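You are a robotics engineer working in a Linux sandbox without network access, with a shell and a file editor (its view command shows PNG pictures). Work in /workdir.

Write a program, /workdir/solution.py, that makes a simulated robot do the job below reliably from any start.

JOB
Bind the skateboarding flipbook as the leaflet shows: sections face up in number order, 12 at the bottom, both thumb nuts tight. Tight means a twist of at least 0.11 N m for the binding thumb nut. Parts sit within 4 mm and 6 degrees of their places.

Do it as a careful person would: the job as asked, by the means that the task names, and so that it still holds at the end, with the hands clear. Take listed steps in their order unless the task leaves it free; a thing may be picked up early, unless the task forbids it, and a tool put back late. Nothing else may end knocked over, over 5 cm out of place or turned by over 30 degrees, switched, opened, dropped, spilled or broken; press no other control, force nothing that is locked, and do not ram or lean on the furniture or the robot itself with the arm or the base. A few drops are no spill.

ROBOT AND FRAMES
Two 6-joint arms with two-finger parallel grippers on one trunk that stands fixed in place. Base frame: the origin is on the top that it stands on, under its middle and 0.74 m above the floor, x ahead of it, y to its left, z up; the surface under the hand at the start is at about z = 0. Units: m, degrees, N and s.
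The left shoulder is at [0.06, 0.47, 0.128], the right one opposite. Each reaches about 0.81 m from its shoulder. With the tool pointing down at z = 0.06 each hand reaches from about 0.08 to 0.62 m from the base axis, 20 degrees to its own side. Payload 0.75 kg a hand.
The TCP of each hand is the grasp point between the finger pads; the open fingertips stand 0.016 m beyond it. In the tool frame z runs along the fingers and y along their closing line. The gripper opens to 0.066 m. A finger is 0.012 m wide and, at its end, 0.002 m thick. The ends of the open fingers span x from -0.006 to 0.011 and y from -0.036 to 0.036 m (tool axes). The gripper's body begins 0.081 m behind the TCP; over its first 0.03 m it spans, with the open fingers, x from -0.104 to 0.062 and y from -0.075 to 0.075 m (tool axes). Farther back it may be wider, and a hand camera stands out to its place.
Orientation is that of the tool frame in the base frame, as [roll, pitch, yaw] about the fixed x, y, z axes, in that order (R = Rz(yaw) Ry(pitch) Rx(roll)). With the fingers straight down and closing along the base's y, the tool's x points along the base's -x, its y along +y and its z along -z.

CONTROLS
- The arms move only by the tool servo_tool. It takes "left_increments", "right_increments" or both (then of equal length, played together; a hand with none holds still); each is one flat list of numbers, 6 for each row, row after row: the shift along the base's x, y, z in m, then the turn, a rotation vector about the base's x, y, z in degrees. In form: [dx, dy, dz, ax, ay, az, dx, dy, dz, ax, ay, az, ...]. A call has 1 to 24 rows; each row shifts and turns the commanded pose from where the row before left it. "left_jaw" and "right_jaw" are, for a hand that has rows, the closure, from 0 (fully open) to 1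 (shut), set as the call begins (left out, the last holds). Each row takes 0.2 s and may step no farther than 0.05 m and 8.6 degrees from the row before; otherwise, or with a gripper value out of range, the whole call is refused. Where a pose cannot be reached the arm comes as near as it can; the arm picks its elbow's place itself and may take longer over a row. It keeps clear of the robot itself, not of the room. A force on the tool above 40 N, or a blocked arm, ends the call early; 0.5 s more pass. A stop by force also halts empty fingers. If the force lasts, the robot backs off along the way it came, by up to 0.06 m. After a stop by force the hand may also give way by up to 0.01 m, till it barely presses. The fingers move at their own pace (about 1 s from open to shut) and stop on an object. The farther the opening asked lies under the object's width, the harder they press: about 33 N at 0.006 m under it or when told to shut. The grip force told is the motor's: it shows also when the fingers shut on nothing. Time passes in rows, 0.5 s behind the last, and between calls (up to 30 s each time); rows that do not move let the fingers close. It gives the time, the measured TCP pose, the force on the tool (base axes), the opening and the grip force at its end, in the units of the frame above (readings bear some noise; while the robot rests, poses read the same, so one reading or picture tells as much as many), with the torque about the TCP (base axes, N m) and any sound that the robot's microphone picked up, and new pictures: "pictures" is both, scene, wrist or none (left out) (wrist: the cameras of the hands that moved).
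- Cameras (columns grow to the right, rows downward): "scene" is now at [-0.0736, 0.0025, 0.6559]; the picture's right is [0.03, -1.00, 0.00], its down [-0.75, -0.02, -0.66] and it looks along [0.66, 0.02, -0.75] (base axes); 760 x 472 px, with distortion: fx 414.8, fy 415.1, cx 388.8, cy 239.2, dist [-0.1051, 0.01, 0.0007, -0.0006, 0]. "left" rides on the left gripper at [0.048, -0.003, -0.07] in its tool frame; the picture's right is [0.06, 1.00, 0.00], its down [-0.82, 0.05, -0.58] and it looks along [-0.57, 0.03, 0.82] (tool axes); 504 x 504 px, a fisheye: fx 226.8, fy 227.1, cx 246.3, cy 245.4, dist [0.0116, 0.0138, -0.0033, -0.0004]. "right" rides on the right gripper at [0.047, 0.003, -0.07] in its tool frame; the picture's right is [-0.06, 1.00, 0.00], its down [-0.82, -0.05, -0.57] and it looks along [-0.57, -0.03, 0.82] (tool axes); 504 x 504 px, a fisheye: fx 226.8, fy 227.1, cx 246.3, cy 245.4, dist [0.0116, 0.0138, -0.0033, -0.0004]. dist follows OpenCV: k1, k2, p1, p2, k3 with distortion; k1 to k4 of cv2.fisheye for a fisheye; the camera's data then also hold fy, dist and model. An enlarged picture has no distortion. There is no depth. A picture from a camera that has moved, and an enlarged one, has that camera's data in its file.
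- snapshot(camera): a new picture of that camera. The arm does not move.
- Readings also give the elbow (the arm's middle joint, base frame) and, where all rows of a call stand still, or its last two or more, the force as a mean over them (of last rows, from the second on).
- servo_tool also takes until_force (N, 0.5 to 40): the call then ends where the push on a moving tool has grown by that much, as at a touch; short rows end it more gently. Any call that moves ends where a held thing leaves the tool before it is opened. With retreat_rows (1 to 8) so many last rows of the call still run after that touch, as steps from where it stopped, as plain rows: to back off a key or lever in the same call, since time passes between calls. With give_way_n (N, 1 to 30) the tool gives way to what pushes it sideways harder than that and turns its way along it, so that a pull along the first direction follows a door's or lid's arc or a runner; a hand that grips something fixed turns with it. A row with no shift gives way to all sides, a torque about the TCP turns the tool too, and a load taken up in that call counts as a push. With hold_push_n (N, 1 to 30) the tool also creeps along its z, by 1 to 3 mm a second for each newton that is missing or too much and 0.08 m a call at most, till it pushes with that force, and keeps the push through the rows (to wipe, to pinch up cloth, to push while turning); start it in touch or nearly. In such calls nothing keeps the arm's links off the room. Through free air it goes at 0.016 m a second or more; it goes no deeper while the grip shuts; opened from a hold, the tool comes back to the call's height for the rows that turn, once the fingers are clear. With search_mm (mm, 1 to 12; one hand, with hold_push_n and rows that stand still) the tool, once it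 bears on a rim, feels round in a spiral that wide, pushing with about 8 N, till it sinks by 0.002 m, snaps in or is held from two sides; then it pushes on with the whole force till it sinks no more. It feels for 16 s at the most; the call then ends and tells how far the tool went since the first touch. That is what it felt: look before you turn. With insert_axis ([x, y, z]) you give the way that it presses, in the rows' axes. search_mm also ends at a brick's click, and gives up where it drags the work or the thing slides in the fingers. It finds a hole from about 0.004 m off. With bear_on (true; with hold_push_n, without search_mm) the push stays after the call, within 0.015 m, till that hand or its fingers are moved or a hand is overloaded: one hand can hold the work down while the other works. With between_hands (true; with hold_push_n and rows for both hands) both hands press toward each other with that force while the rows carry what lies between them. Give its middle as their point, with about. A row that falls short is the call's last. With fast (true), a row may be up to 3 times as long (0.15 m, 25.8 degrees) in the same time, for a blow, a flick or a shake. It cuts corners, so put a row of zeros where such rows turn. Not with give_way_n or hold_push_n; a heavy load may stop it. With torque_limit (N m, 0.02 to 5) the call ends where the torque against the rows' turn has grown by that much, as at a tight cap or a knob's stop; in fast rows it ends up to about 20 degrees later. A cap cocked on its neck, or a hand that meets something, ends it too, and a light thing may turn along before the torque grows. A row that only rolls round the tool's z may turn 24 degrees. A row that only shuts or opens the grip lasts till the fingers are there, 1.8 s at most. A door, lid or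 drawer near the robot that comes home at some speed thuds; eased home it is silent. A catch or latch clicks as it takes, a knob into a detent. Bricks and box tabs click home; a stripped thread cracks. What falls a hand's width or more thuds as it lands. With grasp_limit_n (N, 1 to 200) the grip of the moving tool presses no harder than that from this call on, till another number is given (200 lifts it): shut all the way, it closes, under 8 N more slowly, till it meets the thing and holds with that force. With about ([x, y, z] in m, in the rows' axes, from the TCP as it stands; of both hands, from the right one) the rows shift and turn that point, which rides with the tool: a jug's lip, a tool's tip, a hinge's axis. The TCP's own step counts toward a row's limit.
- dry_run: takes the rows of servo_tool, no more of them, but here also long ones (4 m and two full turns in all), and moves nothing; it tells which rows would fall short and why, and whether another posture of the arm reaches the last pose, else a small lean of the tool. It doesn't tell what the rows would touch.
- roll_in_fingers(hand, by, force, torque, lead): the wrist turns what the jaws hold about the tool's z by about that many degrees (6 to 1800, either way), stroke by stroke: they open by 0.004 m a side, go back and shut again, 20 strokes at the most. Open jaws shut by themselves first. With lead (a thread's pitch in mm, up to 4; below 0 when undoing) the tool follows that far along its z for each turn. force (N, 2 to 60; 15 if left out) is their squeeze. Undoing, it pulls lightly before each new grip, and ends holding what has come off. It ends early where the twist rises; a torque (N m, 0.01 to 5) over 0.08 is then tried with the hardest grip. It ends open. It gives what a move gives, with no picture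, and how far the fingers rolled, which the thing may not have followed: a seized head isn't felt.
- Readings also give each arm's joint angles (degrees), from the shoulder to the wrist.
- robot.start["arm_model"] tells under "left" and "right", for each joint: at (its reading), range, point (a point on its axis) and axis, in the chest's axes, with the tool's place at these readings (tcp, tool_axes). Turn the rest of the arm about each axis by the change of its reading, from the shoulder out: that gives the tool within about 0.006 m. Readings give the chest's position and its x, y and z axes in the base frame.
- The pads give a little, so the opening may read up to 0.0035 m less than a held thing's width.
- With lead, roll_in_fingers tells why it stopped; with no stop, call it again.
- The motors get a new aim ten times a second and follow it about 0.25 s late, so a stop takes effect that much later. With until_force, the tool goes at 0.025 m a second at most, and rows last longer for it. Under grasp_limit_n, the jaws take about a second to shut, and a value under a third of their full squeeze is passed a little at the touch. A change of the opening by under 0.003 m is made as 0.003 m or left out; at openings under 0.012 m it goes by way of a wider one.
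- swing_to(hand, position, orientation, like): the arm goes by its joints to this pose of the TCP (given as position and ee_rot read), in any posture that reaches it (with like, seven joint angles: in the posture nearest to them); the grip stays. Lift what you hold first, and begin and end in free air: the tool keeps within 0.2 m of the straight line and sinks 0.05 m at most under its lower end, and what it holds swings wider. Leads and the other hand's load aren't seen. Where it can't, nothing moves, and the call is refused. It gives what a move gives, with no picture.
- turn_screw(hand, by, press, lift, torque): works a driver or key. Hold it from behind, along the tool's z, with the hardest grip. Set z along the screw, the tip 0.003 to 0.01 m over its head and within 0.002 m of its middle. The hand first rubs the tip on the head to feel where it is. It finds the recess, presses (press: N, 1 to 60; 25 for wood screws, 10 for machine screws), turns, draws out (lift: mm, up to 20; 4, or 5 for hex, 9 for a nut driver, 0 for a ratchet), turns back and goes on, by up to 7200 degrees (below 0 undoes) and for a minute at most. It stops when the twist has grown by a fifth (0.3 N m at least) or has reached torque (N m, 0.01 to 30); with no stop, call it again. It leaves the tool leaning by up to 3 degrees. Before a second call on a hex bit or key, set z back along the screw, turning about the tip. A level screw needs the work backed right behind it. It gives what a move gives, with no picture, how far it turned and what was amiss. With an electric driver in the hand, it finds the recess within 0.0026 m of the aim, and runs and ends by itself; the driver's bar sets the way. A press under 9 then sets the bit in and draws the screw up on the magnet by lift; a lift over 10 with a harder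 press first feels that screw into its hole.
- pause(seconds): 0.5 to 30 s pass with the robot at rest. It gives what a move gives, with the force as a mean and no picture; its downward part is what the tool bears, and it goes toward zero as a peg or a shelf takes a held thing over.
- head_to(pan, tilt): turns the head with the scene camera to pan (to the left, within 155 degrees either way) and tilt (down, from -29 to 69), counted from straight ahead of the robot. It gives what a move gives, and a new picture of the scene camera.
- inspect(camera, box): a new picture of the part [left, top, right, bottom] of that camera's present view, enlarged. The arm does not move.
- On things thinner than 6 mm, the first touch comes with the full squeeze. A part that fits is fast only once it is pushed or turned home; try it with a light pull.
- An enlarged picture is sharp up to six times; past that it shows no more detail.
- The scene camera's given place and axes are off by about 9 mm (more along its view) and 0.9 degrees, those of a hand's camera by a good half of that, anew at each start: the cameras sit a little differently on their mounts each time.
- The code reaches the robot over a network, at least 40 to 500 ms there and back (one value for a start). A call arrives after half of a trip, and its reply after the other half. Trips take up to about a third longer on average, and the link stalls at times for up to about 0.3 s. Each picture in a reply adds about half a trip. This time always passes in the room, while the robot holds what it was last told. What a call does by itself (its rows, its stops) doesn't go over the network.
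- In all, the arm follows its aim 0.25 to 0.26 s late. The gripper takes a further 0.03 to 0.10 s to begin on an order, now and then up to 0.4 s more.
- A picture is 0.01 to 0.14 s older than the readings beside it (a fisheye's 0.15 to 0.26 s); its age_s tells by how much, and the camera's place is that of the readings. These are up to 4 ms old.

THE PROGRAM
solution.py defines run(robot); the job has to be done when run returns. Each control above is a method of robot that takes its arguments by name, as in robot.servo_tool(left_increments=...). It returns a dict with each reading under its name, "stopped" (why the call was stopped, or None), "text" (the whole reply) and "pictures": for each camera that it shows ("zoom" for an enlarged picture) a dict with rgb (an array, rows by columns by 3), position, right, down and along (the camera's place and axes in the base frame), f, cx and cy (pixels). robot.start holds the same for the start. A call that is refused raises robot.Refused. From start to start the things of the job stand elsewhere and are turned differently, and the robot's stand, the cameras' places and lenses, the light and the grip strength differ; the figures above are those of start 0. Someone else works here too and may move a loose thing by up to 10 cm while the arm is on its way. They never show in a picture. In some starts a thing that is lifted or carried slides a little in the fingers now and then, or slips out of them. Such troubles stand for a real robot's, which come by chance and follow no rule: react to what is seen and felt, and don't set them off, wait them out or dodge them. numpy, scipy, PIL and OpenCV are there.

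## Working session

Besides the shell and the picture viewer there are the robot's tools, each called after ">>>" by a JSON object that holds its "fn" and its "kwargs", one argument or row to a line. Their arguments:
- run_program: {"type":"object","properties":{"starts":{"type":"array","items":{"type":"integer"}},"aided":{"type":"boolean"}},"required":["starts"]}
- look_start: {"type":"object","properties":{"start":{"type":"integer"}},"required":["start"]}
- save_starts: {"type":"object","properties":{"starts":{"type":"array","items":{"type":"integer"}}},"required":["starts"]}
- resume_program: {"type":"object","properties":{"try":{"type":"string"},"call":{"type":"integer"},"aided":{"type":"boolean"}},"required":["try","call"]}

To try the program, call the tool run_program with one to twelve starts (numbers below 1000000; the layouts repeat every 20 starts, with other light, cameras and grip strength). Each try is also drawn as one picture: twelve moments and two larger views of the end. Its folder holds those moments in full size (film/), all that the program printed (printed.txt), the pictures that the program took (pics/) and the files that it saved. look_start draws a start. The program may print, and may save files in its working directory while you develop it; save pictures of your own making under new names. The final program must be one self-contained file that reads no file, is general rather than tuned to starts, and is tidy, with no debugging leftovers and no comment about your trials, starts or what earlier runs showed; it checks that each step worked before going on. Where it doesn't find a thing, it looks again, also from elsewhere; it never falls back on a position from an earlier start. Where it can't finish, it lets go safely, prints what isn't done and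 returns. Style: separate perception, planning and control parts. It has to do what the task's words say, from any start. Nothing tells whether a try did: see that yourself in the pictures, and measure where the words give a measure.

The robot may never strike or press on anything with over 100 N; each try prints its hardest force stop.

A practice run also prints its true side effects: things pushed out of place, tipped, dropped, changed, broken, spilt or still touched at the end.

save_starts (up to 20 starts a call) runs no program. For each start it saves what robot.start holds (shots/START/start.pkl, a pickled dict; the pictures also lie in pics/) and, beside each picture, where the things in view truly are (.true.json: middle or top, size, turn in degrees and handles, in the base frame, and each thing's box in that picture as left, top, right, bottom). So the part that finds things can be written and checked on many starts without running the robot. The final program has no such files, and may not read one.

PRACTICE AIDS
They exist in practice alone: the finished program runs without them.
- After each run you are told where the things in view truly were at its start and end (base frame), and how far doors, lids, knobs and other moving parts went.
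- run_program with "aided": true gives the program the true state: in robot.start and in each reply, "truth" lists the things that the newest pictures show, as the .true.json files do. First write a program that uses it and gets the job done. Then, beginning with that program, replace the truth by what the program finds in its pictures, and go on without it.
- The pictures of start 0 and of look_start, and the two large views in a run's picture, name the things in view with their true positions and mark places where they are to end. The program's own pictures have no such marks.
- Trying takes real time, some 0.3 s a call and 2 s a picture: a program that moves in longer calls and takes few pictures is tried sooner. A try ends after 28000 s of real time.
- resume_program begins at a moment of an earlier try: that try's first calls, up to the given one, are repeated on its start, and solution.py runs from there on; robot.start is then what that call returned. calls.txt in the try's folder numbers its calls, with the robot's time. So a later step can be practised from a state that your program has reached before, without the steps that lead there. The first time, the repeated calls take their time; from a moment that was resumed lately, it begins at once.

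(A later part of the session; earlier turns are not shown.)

```bash
cd /workdir && ls && wc -l src/*.py && cat mk.sh mkres.sh && cat src/a_geometry.py src/b_kinematics.py
```

```text
an1.pkl
an1.py
an10.py
an11.py
an12.py
an13.py
an14.py
an2.pkl
an2.py
an3.py
an4.py
an5.pkl
an5.py
an6.py
an7.py
an8.py
an9.py
cam.py
devall.py
digits.pkl
e1.py
e2.py
e3.py
e3lib.py
e4.py
e5.py
gt.py
kin.py
lib0.py
mk.sh
mkres.sh
mos.py
n1.py
n2.py
n3.py
n4.py
n5.py
n6.py
n7.py
old
pics
runs
shots
solution.py
src
start0
t1.py
t2.py
v1.py
v2.py
v3.py
v4.py
v5.py
v6.py
v7.py
v8.py
v9.py
   151 src/a_geometry.py
    70 src/b_kinematics.py
   213 src/c_control.py
   213 src/d_edges.py
    73 src/dev.py
   200 src/e_survey.py
   139 src/f_close.py
   138 src/g2_arms.py
   112 src/g_plan.py
   451 src/h_job.py
     1 src/state.py
  1761 total
#!/bin/bash
cd /workdir/src && cat a_geometry.py b_kinematics.py c_control.py d_edges.py e_survey.py f_close.py g_plan.py g2_arms.py h_job.py dev.py "$@" > ../solution.py
#!/bin/bash
# mkres.sh rundir call experiment
cd /workdir; python -c "print('STATE='+repr(eval(open('runs/$1/states.txt').read())[$2]))" > src/state.py; ./mk.sh state.py $3
"""Binds the flipbook: sections 12 to 1, front cover and spine bar over the posts, then both thumb nuts."""
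from itertools import product

import cv2
import numpy as np
from scipy.ndimage import map_coordinates
from scipy.optimize import least_squares, linear_sum_assignment, nnls
from scipy.spatial.transform import Rotation

MM = 0.001
X, Y, Z = np.eye(3)


class Unfinished(Exception):
    """The job can't be carried on."""


class Slipped(Exception):
    """What a hand held has left its fingers."""


# ---------------------------------------------------------------- geometry

def turn(vector):
    """Rotation matrix of a rotation vector in degrees."""
    return cv2.Rodrigues(np.radians(np.asarray(vector, float)))[0]


def turn_vector(matrix):
    return Rotation.from_matrix(matrix).as_rotvec(degrees=True)


def unit(v):
    return v / (np.linalg.norm(v, axis=-1, keepdims=True) + 1e-12)


def grid(xs, ys, zs):
    return np.stack(np.meshgrid(xs, ys, zs), -1).reshape(-1, 3).astype(float)


def around(reach, step):
    return np.arange(-(reach // step), reach // step + 1) * step


def aside(shift):
    """The level length of a shift."""
    return np.linalg.norm(np.asarray(shift)[..., :2], axis=-1)


class Pose:
    """A rigid frame: origin p and axes R (columns)."""

    def __init__(self, p=(0, 0, 0), R=np.eye(3)):
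        self.p, self.R = np.array(p, float), np.array(R, float)

    def __matmul__(self, other):
        return Pose(self.p + self.R @ other.p, self.R @ other.R)

    def inverse(self):
        return Pose(-self.p @ self.R, self.R.T)

    def outer(self, points):
        return np.asarray(points) @ self.R.T + self.p

    def inner(self, points):
        return (np.asarray(points) - self.p) @ self.R

    def moved(self, shift, vector=(0, 0, 0)):
        """Shifted, and turned about its own origin, along the outer axes."""
        return Pose(self.p + shift, turn(vector) @ self.R)

    def to(self, other):
        """The shift and the rotation vector that lead to the other pose."""
        return np.r_[other.p - self.p, turn_vector(other.R @ self.R.T)]

    @property
    def yaw(self):
        return np.degrees(np.arctan2(self.R[1, 0], self.R[0, 0]))

    @property
    def tilt(self):
        return np.degrees(np.arccos(min(self.R[2, 2], 1)))


def level(p, yaw=0.0):
    return Pose(p, turn(Z * yaw))


class Camera:
    """A picture with its lens model and its pose (x right, y down, z along)."""

    def __init__(self, picture, pose=None):
        self.rgb = np.asarray(picture["rgb"], np.float32)
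        u, _, vt = np.linalg.svd(np.array([picture[k] for k in ("right", "down", "along")], float).T)
        self.given = Pose(picture["position"], u @ vt)
        self.pose = pose or self.given
        self.model = picture.get("model")
        self.dist = np.array(picture.get("dist", np.zeros(5)), float)
        self.f = np.array([picture["f"], picture.get("fy", picture["f"])], float)
        self.c = np.array([picture["cx"], picture["cy"]], float) - (0.5 if self.model else 0.0)

    def project(self, points, pose=None):
        local = (pose or self.pose).inner(points)
        if self.model == "fisheye":
            radius = np.hypot(local[..., 0], local[..., 1]) + 1e-12
            angle = np.arctan2(radius, local[..., 2])
            bent = angle * np.polyval(np.r_[self.dist[::-1], 1], angle ** 2)
            flat = local[..., :2] * (bent / radius)[..., None]
        else:
            flat = local[..., :2] / np.maximum(local[..., 2:], 1e-6)
            if self.model:
                k1, k2, p1, p2, k3 = self.dist
                x, y = flat[..., 0], flat[..., 1]
                r2 = np.minimum(x * x + y * y, 2.0)
                gain = 1 + r2 * (k1 + r2 * (k2 + r2 * k3))
                flat = np.stack([x * gain + 2 * p1 * x * y + p2 * (r2 + 2 * x * x),
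                                 y * gain + p1 * (r2 + 2 * y * y) + 2 * p2 * x * y], -1)
        return flat * self.f + self.c

    def rays(self, pixels):
        pixels = np.asarray(pixels, float)
        matrix = np.array([[self.f[0], 0, self.c[0]], [0, self.f[1], self.c[1]], [0, 0, 1]])
        undistort = cv2.fisheye.undistortPoints if self.model == "fisheye" else cv2.undistortPoints
        flat = undistort(pixels.reshape(-1, 1, 2), matrix, self.dist).reshape(pixels.shape)
        return unit(np.concatenate([flat, np.ones_like(flat[..., :1])], -1)) @ self.pose.R.T

    def on_plane(self, pixels, z):
        rays = self.rays(pixels)
        return self.pose.p + rays * ((z - self.pose.p[2]) / rays[..., 2])[..., None]

    def sees(self, pixels, margin=3):
        size = np.array(self.rgb.shape[1::-1])
        inside = ((pixels > margin) & (pixels < size - 1 - margin)).all(-1)
        if self.model == "fisheye":
            inside &= np.linalg.norm(pixels - self.c, axis=-1) < 1.06 * self.f[0]
        return inside

    def colours(self, pixels):
        flat = np.asarray(pixels, float).reshape(-1, 2).T[::-1]
        channels = [map_coordinates(self.rgb[..., k], flat, order=1) for k in range(3)]
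        return np.stack(channels, -1).reshape(np.shape(pixels)[:-1] + (3,))

    def flatten(self, pose, xs, ys):
        """The plane z = 0 of a pose as a picture: rows follow xs, columns follow ys."""
        grid = np.stack(np.broadcast_arrays(xs[:, None], ys[None], 0.0), -1)
        pixels = self.project(pose.outer(grid))
        seen = self.sees(pixels, 0)
        pixels = pixels.astype(np.float32)
        return cv2.remap(self.rgb, pixels[..., 0], pixels[..., 1], cv2.INTER_LINEAR) * seen[..., None], seen


# ---------------------------------------------------------------- kinematics

JOINT_LOW = np.array([-175, -104, 2, -175, -105, -175.0])
JOINT_HIGH = np.array([175, 70, 178, 175, 126, 175.0])
UPPER_ARM, FOREARM, HAND = np.array([0.05955, 0, 0.3]), 0.3, 0.2
LONGEST_REACH = 0.598


def about(axis, degrees):
    c, s = np.cos(np.radians(degrees)), np.sin(np.radians(degrees))
    if axis == "y":
        return np.array([[c, 0, s], [0, 1, 0], [-s, 0, c]])
    return np.array([[c, -s, 0], [s, c, 0], [0, 0, 1]])


class Chain:
    """The joints of one arm. With errors of zero it gives the robot's own readings."""

    def __init__(self, side, errors=np.zeros(11)):
        self.side, self.errors = side, np.array(errors, float)
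        self.sign = 1 if side == "right" else -1
        self.offsets = self.errors[:6]
        self.shoulder = np.array([0.06, -0.47 * self.sign, 0.128]) + self.errors[6:9] * MM
        self.stand = turn([*self.errors[9:11], 0])

    def frames(self, q):
        q, s = q + self.offsets, self.sign
        swung = self.stand @ about("z", s * q[0])
        upper = swung @ about("y", q[1])
        fore = upper @ about("y", q[2])
        rolled = fore @ about("z", s * q[3])
        bent = rolled @ about("y", q[4])
        elbow = self.shoulder + upper @ UPPER_ARM
        wrist = elbow + fore[:, 2] * FOREARM
        tool = Pose(wrist + bent[:, 2] * HAND, bent @ about("z", s * q[5]))
        axes = np.array([s * swung[:, 2], swung[:, 1], upper[:, 1], s * fore[:, 2], rolled[:, 1], s * bent[:, 2]])
        return tool, axes, np.array([self.shoulder, self.shoulder, elbow, wrist, wrist, wrist])

    def tool(self, q):
        return self.frames(q)[0]

    def jacobian(self, q):
        tool, axes, points = self.frames(q)
        return np.vstack([np.radians(np.cross(axes, tool.p - points).T), axes.T])

    def reach(self, pose):
        return np.linalg.norm(pose.p - pose.R[:, 2] * HAND - self.shoulder)

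    def joints(self, pose):
        """The elbow-up joint angles for a tool pose; out of reach, the arm points at it."""
        s = self.sign
        wrist = self.stand.T @ (pose.p - pose.R[:, 2] * HAND - self.shoulder)
        span, upper = min(np.linalg.norm(wrist), LONGEST_REACH + 4 * MM), np.linalg.norm(UPPER_ARM)
        crook = np.degrees(np.arctan2(UPPER_ARM[0], UPPER_ARM[2]))
        swing = np.degrees(np.arctan2(wrist[1], wrist[0]))
        at_shoulder, at_elbow = np.degrees(np.arccos(np.clip(
            [(upper ** 2 + span ** 2 - FOREARM ** 2) / (2 * upper * span),
             (span ** 2 - upper ** 2 - FOREARM ** 2) / (2 * upper * FOREARM)], -1, 1)))
        lift = np.degrees(np.arctan2(np.hypot(*wrist[:2]), wrist[2])) - at_shoulder - crook
        bend = at_elbow + crook
        rest = (self.stand @ about("z", swing) @ about("y", lift + bend)).T @ pose.R
        roll, pitch, spin = Rotation.from_matrix(rest).as_euler("ZYZ", degrees=True)
        return np.array([s * swing, lift, bend, s * roll, pitch, s * spin]) - self.offsets

    def margin(self, pose):
        """Degrees left to the nearest joint limit; below zero the pose is out of reach."""
        q = self.joints(pose)
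        return min((q - JOINT_LOW).min(), (JOINT_HIGH - q).min(), (LONGEST_REACH - self.reach(pose)) / MM)
```

```bash
cd /workdir && cat src/c_control.py src/d_edges.py
```

```text
# ---------------------------------------------------------------- control

FRICTION = np.array([0.15, 1.0, 0.3, 0.2, 0.3, 0.2])  # degrees by which a joint trails its aim
SAG = np.array([0, -0.7, -0.65, 0, 0.2, 0])  # degrees by which the aim has to lead against gravity
RUN_UP = np.array([1.0, 3.5, 2.0, 1.5, -2.5, 1.5])  # joint travel of an approach from above
RUN_UP_PROFILE = (0.6, 1, 0.5, 0.15, 0, 0)
ONWARD = np.sign(RUN_UP)
STOP_SHORT = np.array([0.35, 0.9, 0.8, 0.4, -1.2, 0.6])
CARE = np.array([0.15 * MM, 0.15 * MM, 0.6 * MM, 0.6, 0.4, 0.3])  # misses that count alike
SHOULDER, SPIN = np.eye(6)[[1, 5]]
TIPS = Pose(np.array([3.5, 0, 14.3]) * MM)
FULL_OPENING = 66 * MM


def near(miss, within):
    return aside(miss) < within and abs(miss[2]) < 2.5 * within and np.abs(miss[3:5]).max() < 1.5 and abs(miss[5]) < 0.8


class Hand:
    """One arm with its gripper and camera. Poses are true ones, by the calibrated chain."""

    def __init__(self, robot, side):
        self.robot, self.side = robot, side
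        self.nominal, self.chain = Chain(side), Chain(side)
        self.take(robot.start)
        self.aim, self.aim_known = self.q + SAG, False
        self.sags = [(self.q, SAG)]
        self.lens = self.told_mount = self.mount = None
        self.held = self.held_width = None  # the pose in the tool frame of what it carries

    def take(self, reply):
        self.reply = reply
        angles = reply[self.side + "_ee_rot"]
        self.reading = Pose(reply[self.side + "_position"], Rotation.from_euler("xyz", angles, degrees=True).as_matrix())
        self.q = self.nominal.joints(self.reading)
        self.opening = reply[self.side + "_grip_width"]
        return reply

    @property
    def pose(self):
        return self.chain.tool(self.q)

    @property
    def load(self):
        return self.pose @ self.held

    def play(self, aims, opening=None, **options):
        """Runs through joint aims, one row each. Returns whether it was stopped on the way."""
        rows, last = [], self.nominal.tool(self.aim)
        for aim in aims:
            pose = self.nominal.tool(aim)
            step = last.to(pose)
            parts = int(max(np.linalg.norm(step[:3]) / 0.048, np.linalg.norm(step[3:]) / 8.4)) + 1
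            rows += [step / parts] * parts
            last = pose
        if opening is not None:
            options[self.side + "_jaw"] = float(np.clip(1 - opening / FULL_OPENING, 0, 1))
            self.held_width = None
        plant(self, aims)  # dev
        for first in range(0, len(rows), 24):
            options[self.side + "_increments"] = np.ravel(rows[first:first + 24]).tolist()
            if self.take(self.robot.servo_tool(**options))["stopped"]:
                break
        self.aim = np.array(aims[-1])
        plant(self, None)  # dev
        halted = bool(self.reply["stopped"]) or np.abs(self.aim - self.q).max() > 7
        if halted:
            log("HALT", self.side, self.aim - self.q)
            self.aim, self.aim_known = self.q + self.sag(self.q), False
        if self.held_width and self.opening < self.held_width - 4 * MM:
            self.held_width = None
            raise Slipped
        return halted

    def regain_aim(self):
        """Sets the robot's commanded pose outright, where it isn't known. Only for free air."""
        if self.aim_known:
            return
        aim = np.clip(self.q + self.sag(self.q), JOINT_LOW + 1, JOINT_HIGH - 1)
        told = self.nominal.tool(aim)
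        angles = Rotation.from_matrix(told.R).as_euler("xyz", degrees=True)
        try:
            self.take(self.robot.swing_to(hand=self.side, position=told.p.tolist(), orientation=angles.tolist(),
                                          like=np.insert(aim, 2, 0).tolist()))
            self.aim, self.aim_known = aim, not self.reply["stopped"]
        except self.robot.Refused:
            log("REFUSED")
            self.aim_known = False

    def hold(self, rows=1, opening=None, **options):
        return self.play([self.aim] * rows, opening, **options)

    def sag(self, q):
        """How far the aim has to lead a joint against gravity, from the nearest known posture."""
        return min(reversed(self.sags), key=lambda known: np.abs(known[0] - q)[:3].sum())[1]

    def line(self, start, pose, step):
        """Joint angles along the straight tool path from given joint angles to a pose."""
        first = self.chain.tool(start)
        way = first.to(pose)
        spin = self.chain.joints(pose)[5] - start[5]
        count = int(max(np.linalg.norm(way[:3]), np.linalg.norm(way[3:]) / 180, abs(spin) / 180) / step) + 1
        return [np.r_[self.chain.joints(first.moved(*np.split(way * share, 2)))[:5], start[5] + spin * share]
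                for share in np.arange(1, count + 1) / count]

    def travel(self, *poses, step=0.04, rest=1, **options):
        """Moves through free air along straight lines, good to a few millimetres."""
        path = [self.q]
        for pose in poses:
            path += self.line(path[-1], pose, step)
        leads = FRICTION * np.clip(np.diff(path, axis=0) / 0.3, -1, 1)
        aims = [q + self.sag(q) + lead for q, lead in zip(path, [0.7 * leads[0], *leads])]
        return self.play(aims + aims[-1:] * rest, **options)

    def can_reach(self, poses):
        """Whether the robot would let the tool go through these poses, with its run-up and its lead."""
        aims = [self.chain.joints(pose) + SAG + share * RUN_UP for pose in poses for share in (-1, 0.6)]
        told = [self.nominal.tool(q) for q in [self.aim] + aims]
        rows = np.ravel([a.to(b) for a, b in zip(told, told[1:])]).tolist()
        return "fall short" not in self.robot.dry_run(**{self.side + "_increments": rows})["text"]

    def approach(self, pose):
        """Backs off upward and comes back to just short of the pose, each joint from its usual side."""
        goal = self.chain.joints(pose) - STOP_SHORT
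        aim = goal + self.sag(goal) + FRICTION * ONWARD
        stopped = self.play([aim - RUN_UP * share for share in RUN_UP_PROFILE])
        self.sags.append((self.q, self.aim - self.q - FRICTION * ONWARD))
        return stopped

    def miss(self, pose):
        """What is left to go to a tool pose: shift of the finger tips, and turn."""
        return (self.pose @ TIPS).to(pose @ TIPS)

    def onward_step(self, pose):
        """The joint step toward a pose that reverses no joint, and what it leaves to go."""
        jacobian = self.chain.jacobian(self.q)
        jacobian[:3] += np.radians(np.cross(jacobian[3:].T, self.pose.R @ TIPS.p)).T
        miss = self.miss(pose)
        size = nnls(jacobian * ONWARD / CARE[:, None], miss / CARE)[0]
        return size * ONWARD, miss - jacobian @ (size * ONWARD)

    def creep(self, pose, share=1.0, **options):
        """Goes on toward a near pose without crossing any joint's friction band."""
        step = self.onward_step(pose)[0] * share
        count = int(np.linalg.norm(self.miss(pose)[:3]) / (3 * MM)) + 1
        return self.play([self.aim + step * min(k / count, 1) for k in range(1, count + 2)], **options)

    def sink(self, pose, push=5 * MM, **options):
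        """Creeps down to a pose; where something bears the tool, it leads by at most so much."""
        lead = 0.0
        for _ in range(5):
            gap = -self.miss(pose)[2]
            if gap < 0.6 * MM or lead > push or self.creep(pose, **options):
                break
            lead = max(0.0, lead - self.miss(pose)[2])
        return -self.miss(pose)[2]

    def settle(self, pose, within=0.5 * MM):
        """Brings the finger tips to rest on a pose, from above and ready to go on down."""
        for _ in range(4):
            if self.approach(pose):
                return False
            for step in range(7):
                miss, left = self.miss(pose), self.onward_step(pose)[1]
                if near(miss, within):
                    return True
                if not near(left, within * 0.8):
                    break
                if self.creep(pose, 0.85):
                    return False
        return near(self.miss(pose), 2 * within)

    def close_in(self, over, goal, within, push=5 * MM):
        """Settles over a goal and, if that is well aimed, sinks to it. Returns how far it stays above."""
        for _ in range(2):
            if self.settle(over, within) or aside(self.miss(over)) < 2.5 * within:
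                return self.sink(goal, push)
        return np.inf

    def spin(self, degrees):
        """Turns the last joint alone, clockwise as seen from behind the tool."""
        count = int(abs(degrees) / 8.3) + 1
        return self.play([self.aim + SPIN * self.chain.sign * degrees * k / count for k in range(1, count + 1)])

    @property
    def twist(self):
        """The torque read against such a turn."""
        return -self.reading.R[:, 2] @ self.reply[self.side + "_ft_torque"]

    def camera(self, picture):
        camera = Camera(picture)
        camera.q = self.nominal.joints(camera.given @ self.told_mount.inverse())
        camera.tool = self.chain.tool(camera.q)
        camera.pose = camera.tool @ self.mount
        camera.opening = self.opening
        return camera

    def look(self):
        if self.told_mount is None:
            self.hold(2, pictures="wrist")
            picture = self.reply["pictures"][self.side]
            self.lens = Camera(picture)
            self.told_mount = self.mount = self.reading.inverse() @ self.lens.given
            return self.camera(picture)
        return self.camera(self.robot.snapshot(camera=self.side)["pictures"][self.side])

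    def look_closely(self, point, half=120):
        """An enlarged picture round a point, of twice so many of the camera's pixels across."""
        middle = np.clip(self.lens.project(point, self.pose @ self.mount), half, len(self.lens.rgb) - half)
        reply = self.robot.inspect(camera=self.side, box=np.r_[middle - half, middle + half].tolist())
        return self.camera(reply["pictures"]["zoom"])


# ---------------------------------------------------------------- perception: outlines

FINGER_TIP = np.array([[8.6, 0.1, 14.6], [-1.5, -0.2, 13.9]]) * MM  # its corners, y from the pad's plane
FINGER_BACK, FINGER_FRONT = np.array([0.34, 1, -1.93]), np.array([-0.368, 0.104, -1])
HOLE_PITCH, HOLE_RADIUS, PART_WIDTH = 37 * MM, 3 * MM, 56 * MM
HOLES = np.array([-X, X]) * HOLE_PITCH / 2


def circle_edges(centre, radius, angles):
    normals = np.stack([np.cos(angles), np.sin(angles), 0 * angles], -1)
    return np.stack([centre + normals * radius, np.cross(Z, normals), normals], 1)


def arc(way, first, last, count):
    """Angles in radians, between so many degrees from a direction."""
    return np.arctan2(way[1], way[0]) + np.radians(np.linspace(first, last, count))


class Shape:
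    """A flat part. Its frame lies on its top face between the holes, y toward the spine."""

    def __init__(self, length, thickness, spine, grip_depth, colour, tint):
        self.length, self.thickness, self.spine, self.grip_depth = np.array([length, thickness, spine, grip_depth]) * MM
        self.colour = colour
        self.tint = np.array(tint, float)  # the colour channel mix in which it outshines the mat
        self.middle = Y * (self.spine - self.length / 2)

    def outline(self, eye, step=3 * MM):
        """Points, tangents and outward normals of the silhouette seen from a point of its frame."""
        edges = []
        for normal in (X, -X, Y, -Y):
            half, extent = (PART_WIDTH / 2, self.length / 2)[::1 if normal[0] else -1]
            centre, tangent = self.middle + normal * half, np.cross(Z, normal)
            if (eye - centre) @ normal > 0:
                centre = centre - Z * self.thickness
            for along in np.linspace(2 * MM - extent, extent - 2 * MM, int(2 * extent / step) + 2):
                edges.append([centre + tangent * along, tangent, normal])
        return np.array(edges)

    def corners(self, border=0.0):
        return self.middle + np.array([X + Y, X - Y, -X - Y, Y - X]) * (np.array([PART_WIDTH, self.length, 0]) / 2 + border)

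    def turned_round(self, pose):
        return pose @ level(2 * self.middle, 180)

    def rims(self, eye):
        """The same for the silhouettes of the two holes."""
        edges = np.vstack([circle_edges(hole, HOLE_RADIUS, np.linspace(0, 2 * np.pi, 16, endpoint=False)) for hole in HOLES])
        edges[:, 2] *= -1
        edges[((eye - edges[:, 0]) * edges[:, 2]).sum(1) > 0, 0, 2] -= self.thickness
        return edges


SECTION = Shape(104, 2.5, 10, 6.5, "white", (1, 0, 0))
COVER = Shape(104, 2, 10, 5.5, "brown", (1.3, -1.3, 0))
BAR = Shape(18, 4, 9, 5, "black", (1, -1.5, 0.5))


def finger_corners(opening, sign):
    flip = np.array([1, sign, 1])
    near, far = (FINGER_TIP + Y * opening / 2) * flip
    return near, far, FINGER_BACK * flip, FINGER_FRONT * flip


def finger_outline(opening):
    edges = []
    for sign in (-1, 1):
        near, far, back, front = finger_corners(opening, sign)
        for start, way, length, normal in ((near, back, 22, Z), (near, far - near, 9, -sign * Y), (far, front, 22, -sign * Y)):
            first = 4 if way is back else 1
            edges += [[start + unit(way) * s * MM, unit(way), normal] for s in np.linspace(first, length, 14)]
    return np.array(edges)


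def hidden_by_gripper(camera, points, margin=0.015):
    """Which points a hand's camera sees behind its fingers or the gripper's body."""
    if not hasattr(camera, "tool"):
        return np.zeros(np.shape(points)[:-1], bool)
    eye = camera.tool.inner(camera.pose.p)
    rays = unit(camera.tool.inner(points) - eye)
    hidden = rays[..., 2] < 0.3
    for sign in (-1, 1):
        near, far, back, front = finger_corners(camera.opening, sign)
        inside = near + (unit(back) + unit(front)) * 10 * MM - eye
        planes = unit(np.cross([near - eye, near - eye, far - eye], [back, far - near, front]))
        planes *= np.sign(planes @ inside)[:, None]
        hidden |= (rays @ planes.T > -margin).all(-1)
    return hidden


def find_steps(camera, pixels, normals, tint, reach):
    """Where, along each outward normal, the tinted picture falls most steeply, and by how much."""
    along = np.arange(-reach - 1, reach + 1.01, 0.25)
    profiles = camera.colours(pixels[:, None] + normals[:, None] * along[None, :, None])
    falls, logs = profiles[:, :-8] - profiles[:, 8:], np.log(profiles + 20)
    ratios = logs[:, :-8] - logs[:, 8:]
    if tint is None:
        falls, ratios = np.linalg.norm(falls, axis=-1) / 1.5, np.linalg.norm(ratios, axis=-1)
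    else:
        falls, ratios = falls @ tint, ratios @ tint
    along = along[4:-4]
    falls = falls * (np.abs(along - along[ratios.argmax(1)][:, None]) < 2)
    height = falls.max(1)
    weight = np.clip(falls - 0.5 * height[:, None], 0, None)
    return (weight * along).sum(1) / (weight.sum(1) + 1e-9), height


def fit_outline(camera, pose, edges, tint, spread, reaches, least=15, masked=True, halo=0.0, within=1.0):
    """Moves a pose, within a prior spread (mm, degrees; its own axes), till its edges lie on the picture's.

    All edges may seem shifted outward alike, by about halo pixels.
    Returns the pose and the share of the visible edge points that agree with it."""
    start, spread, x = pose, np.array(spread, float), np.zeros(7)
    agreed = 0.0
    for reach in reaches:
        points = pose.outer(edges[:, 0])
        pixels = camera.project(points)
        tangents = unit(camera.project(pose.outer(edges[:, 0] + edges[:, 1] * 0.2 * MM)) - pixels)
        normals = tangents[:, ::-1] * [1, -1]
        outward = camera.project(pose.outer(edges[:, 0] + edges[:, 2] * 0.2 * MM)) - pixels
        normals *= np.sign((normals * outward).sum(1))[:, None]
        seen = camera.sees(pixels, reach + 2)
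        if masked:
            seen &= ~hidden_by_gripper(camera, points)
        offsets, heights = find_steps(camera, pixels, normals, tint, reach)
        use = seen & (heights > least)
        if use.sum() < 10:
            return pose, 0.0
        found = (pixels + normals * offsets[:, None])[use]
        scale = max(0.4 * within, reach / 6)

        def moved(x):
            return start @ Pose(x[:3] * spread[:3] * MM, turn(x[3:6] * spread[3:]))

        def misses(x):
            return ((camera.project(moved(x).outer(edges[use, 0])) - found) * normals[use]).sum(1) + x[6] * halo

        def cost(x):
            miss = misses(x) / scale
            return np.r_[np.sign(miss) * np.sqrt(np.log1p(miss ** 2)), x]

        x = least_squares(cost, x, diff_step=None, max_nfev=25, xtol=1e-4, ftol=1e-4).x
        pose = moved(x)
        agreed = (np.abs(misses(x)) < within).sum() / seen.sum()
    return pose, agreed


def search_outline(camera, pose, edges, turns, shifts, gap=0.5 * MM):
    """Among these turns and shifts of a pose, the one whose edges meet the most contrast."""
    logs = np.log(cv2.GaussianBlur(camera.rgb, (0, 0), 1.0) + 20)
    best = (-1, pose)
    for vector in turns:
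        turned = pose @ Pose(R=turn(vector))
        sides = [turned.outer(edges[:, 0] + edges[:, 2] * side) + (shifts @ pose.R.T)[:, None] for side in (-gap, gap)]
        inner, outer = (np.float32(camera.project(points)) for points in sides)
        inside, outside = (cv2.remap(logs, p[..., 0], p[..., 1], cv2.INTER_LINEAR, borderMode=cv2.BORDER_REPLICATE)
                           for p in (inner, outer))
        contrast = np.abs(inside - outside).max(-1)
        scores = (camera.sees(inner) * contrast / (contrast + 0.08)).mean(1)
        if scores.max() > best[0]:
            best = scores.max(), turned.moved(pose.R @ shifts[scores.argmax()])
    return best[1]


def locate_camera(camera, sections):
    """The true pose of a hand's camera from the sections on the mat, or None."""
    pivot, edges = Pose(camera.pose.p), []
    for pose in sections:
        way = camera.pose.p - pose.outer(SECTION.middle)
        if way[2] > 0.5 * np.linalg.norm(way):
            own = SECTION.outline(pose.inner(camera.pose.p), 6 * MM)
            edges.append(np.stack([pivot.inner(pose.outer(own[:, 0])), own[:, 1] @ pose.R.T, own[:, 2] @ pose.R.T], 1))
    if len(edges) < 3:
        return None
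    fitted, agreed = fit_outline(camera, pivot, np.vstack(edges), SECTION.tint, [15] * 3 + [4] * 3, (24, 16, 10, 6, 3, 3), 35)
    log("  camera", len(edges), round(agreed, 2))
    return pivot @ fitted.inverse() @ camera.pose if agreed > 0.55 else None


def locate_fingers(camera):
    """The camera's mount in the tool frame from the silhouettes of the fingers, and how well they fit."""
    edges = finger_outline(camera.opening)
    shade = np.log(cv2.GaussianBlur(camera.rgb[..., 1], (0, 0), 1.5) + 10)
    shifts = np.stack(np.meshgrid(*[np.arange(-16, 16.1, 1.0) * MM] * 3), -1).reshape(-1, 1, 3)

    def shades(step):
        pixels = camera.project(camera.tool.outer(edges[::3, 0] + edges[::3, 2] * step + shifts))
        return map_coordinates(shade, np.moveaxis(pixels, -1, 0)[::-1], order=0, mode="nearest")

    contrast = np.minimum(shades(1.2 * MM) - shades(-1.2 * MM), 0.8).mean(1)
    guess = camera.tool @ Pose(shifts[contrast.argmax(), 0])
    fitted, agreed = fit_outline(camera, guess, edges, np.array([0, -1.0, 0]), [3] * 3 + [0.6] * 3, (8, 4, 3), 12, False)
    return fitted.inverse() @ camera.pose, agreed


def fit_arm(hand, sightings, mount):
    """Joint offsets, stand and camera mount that explain the camera's true poses."""
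    spread = np.array([3] * 6 + [15] * 3 + [0.7] * 2 + [0.3] * 3 + [0.5] * 3)

    def model(x):
        x = x * spread
        return Chain(hand.side, x[:11]), TIPS.moved(x[11:14] * MM, x[14:]) @ TIPS.inverse() @ mount

    def misses(x):
        chain, mounted = model(x)
        errors = [(chain.tool(q) @ mounted).to(pose) for q, pose in sightings]
        return np.r_[np.ravel(np.array(errors) / ([0.6 * MM] * 3 + [0.15] * 3)), x]

    result = least_squares(misses, np.zeros(len(spread)), loss="soft_l1", f_scale=2.0)
    log("  arm", result.x * spread, "rms", np.sqrt(np.mean(result.fun[:-len(spread)] ** 2)))
    return model(result.x)
```

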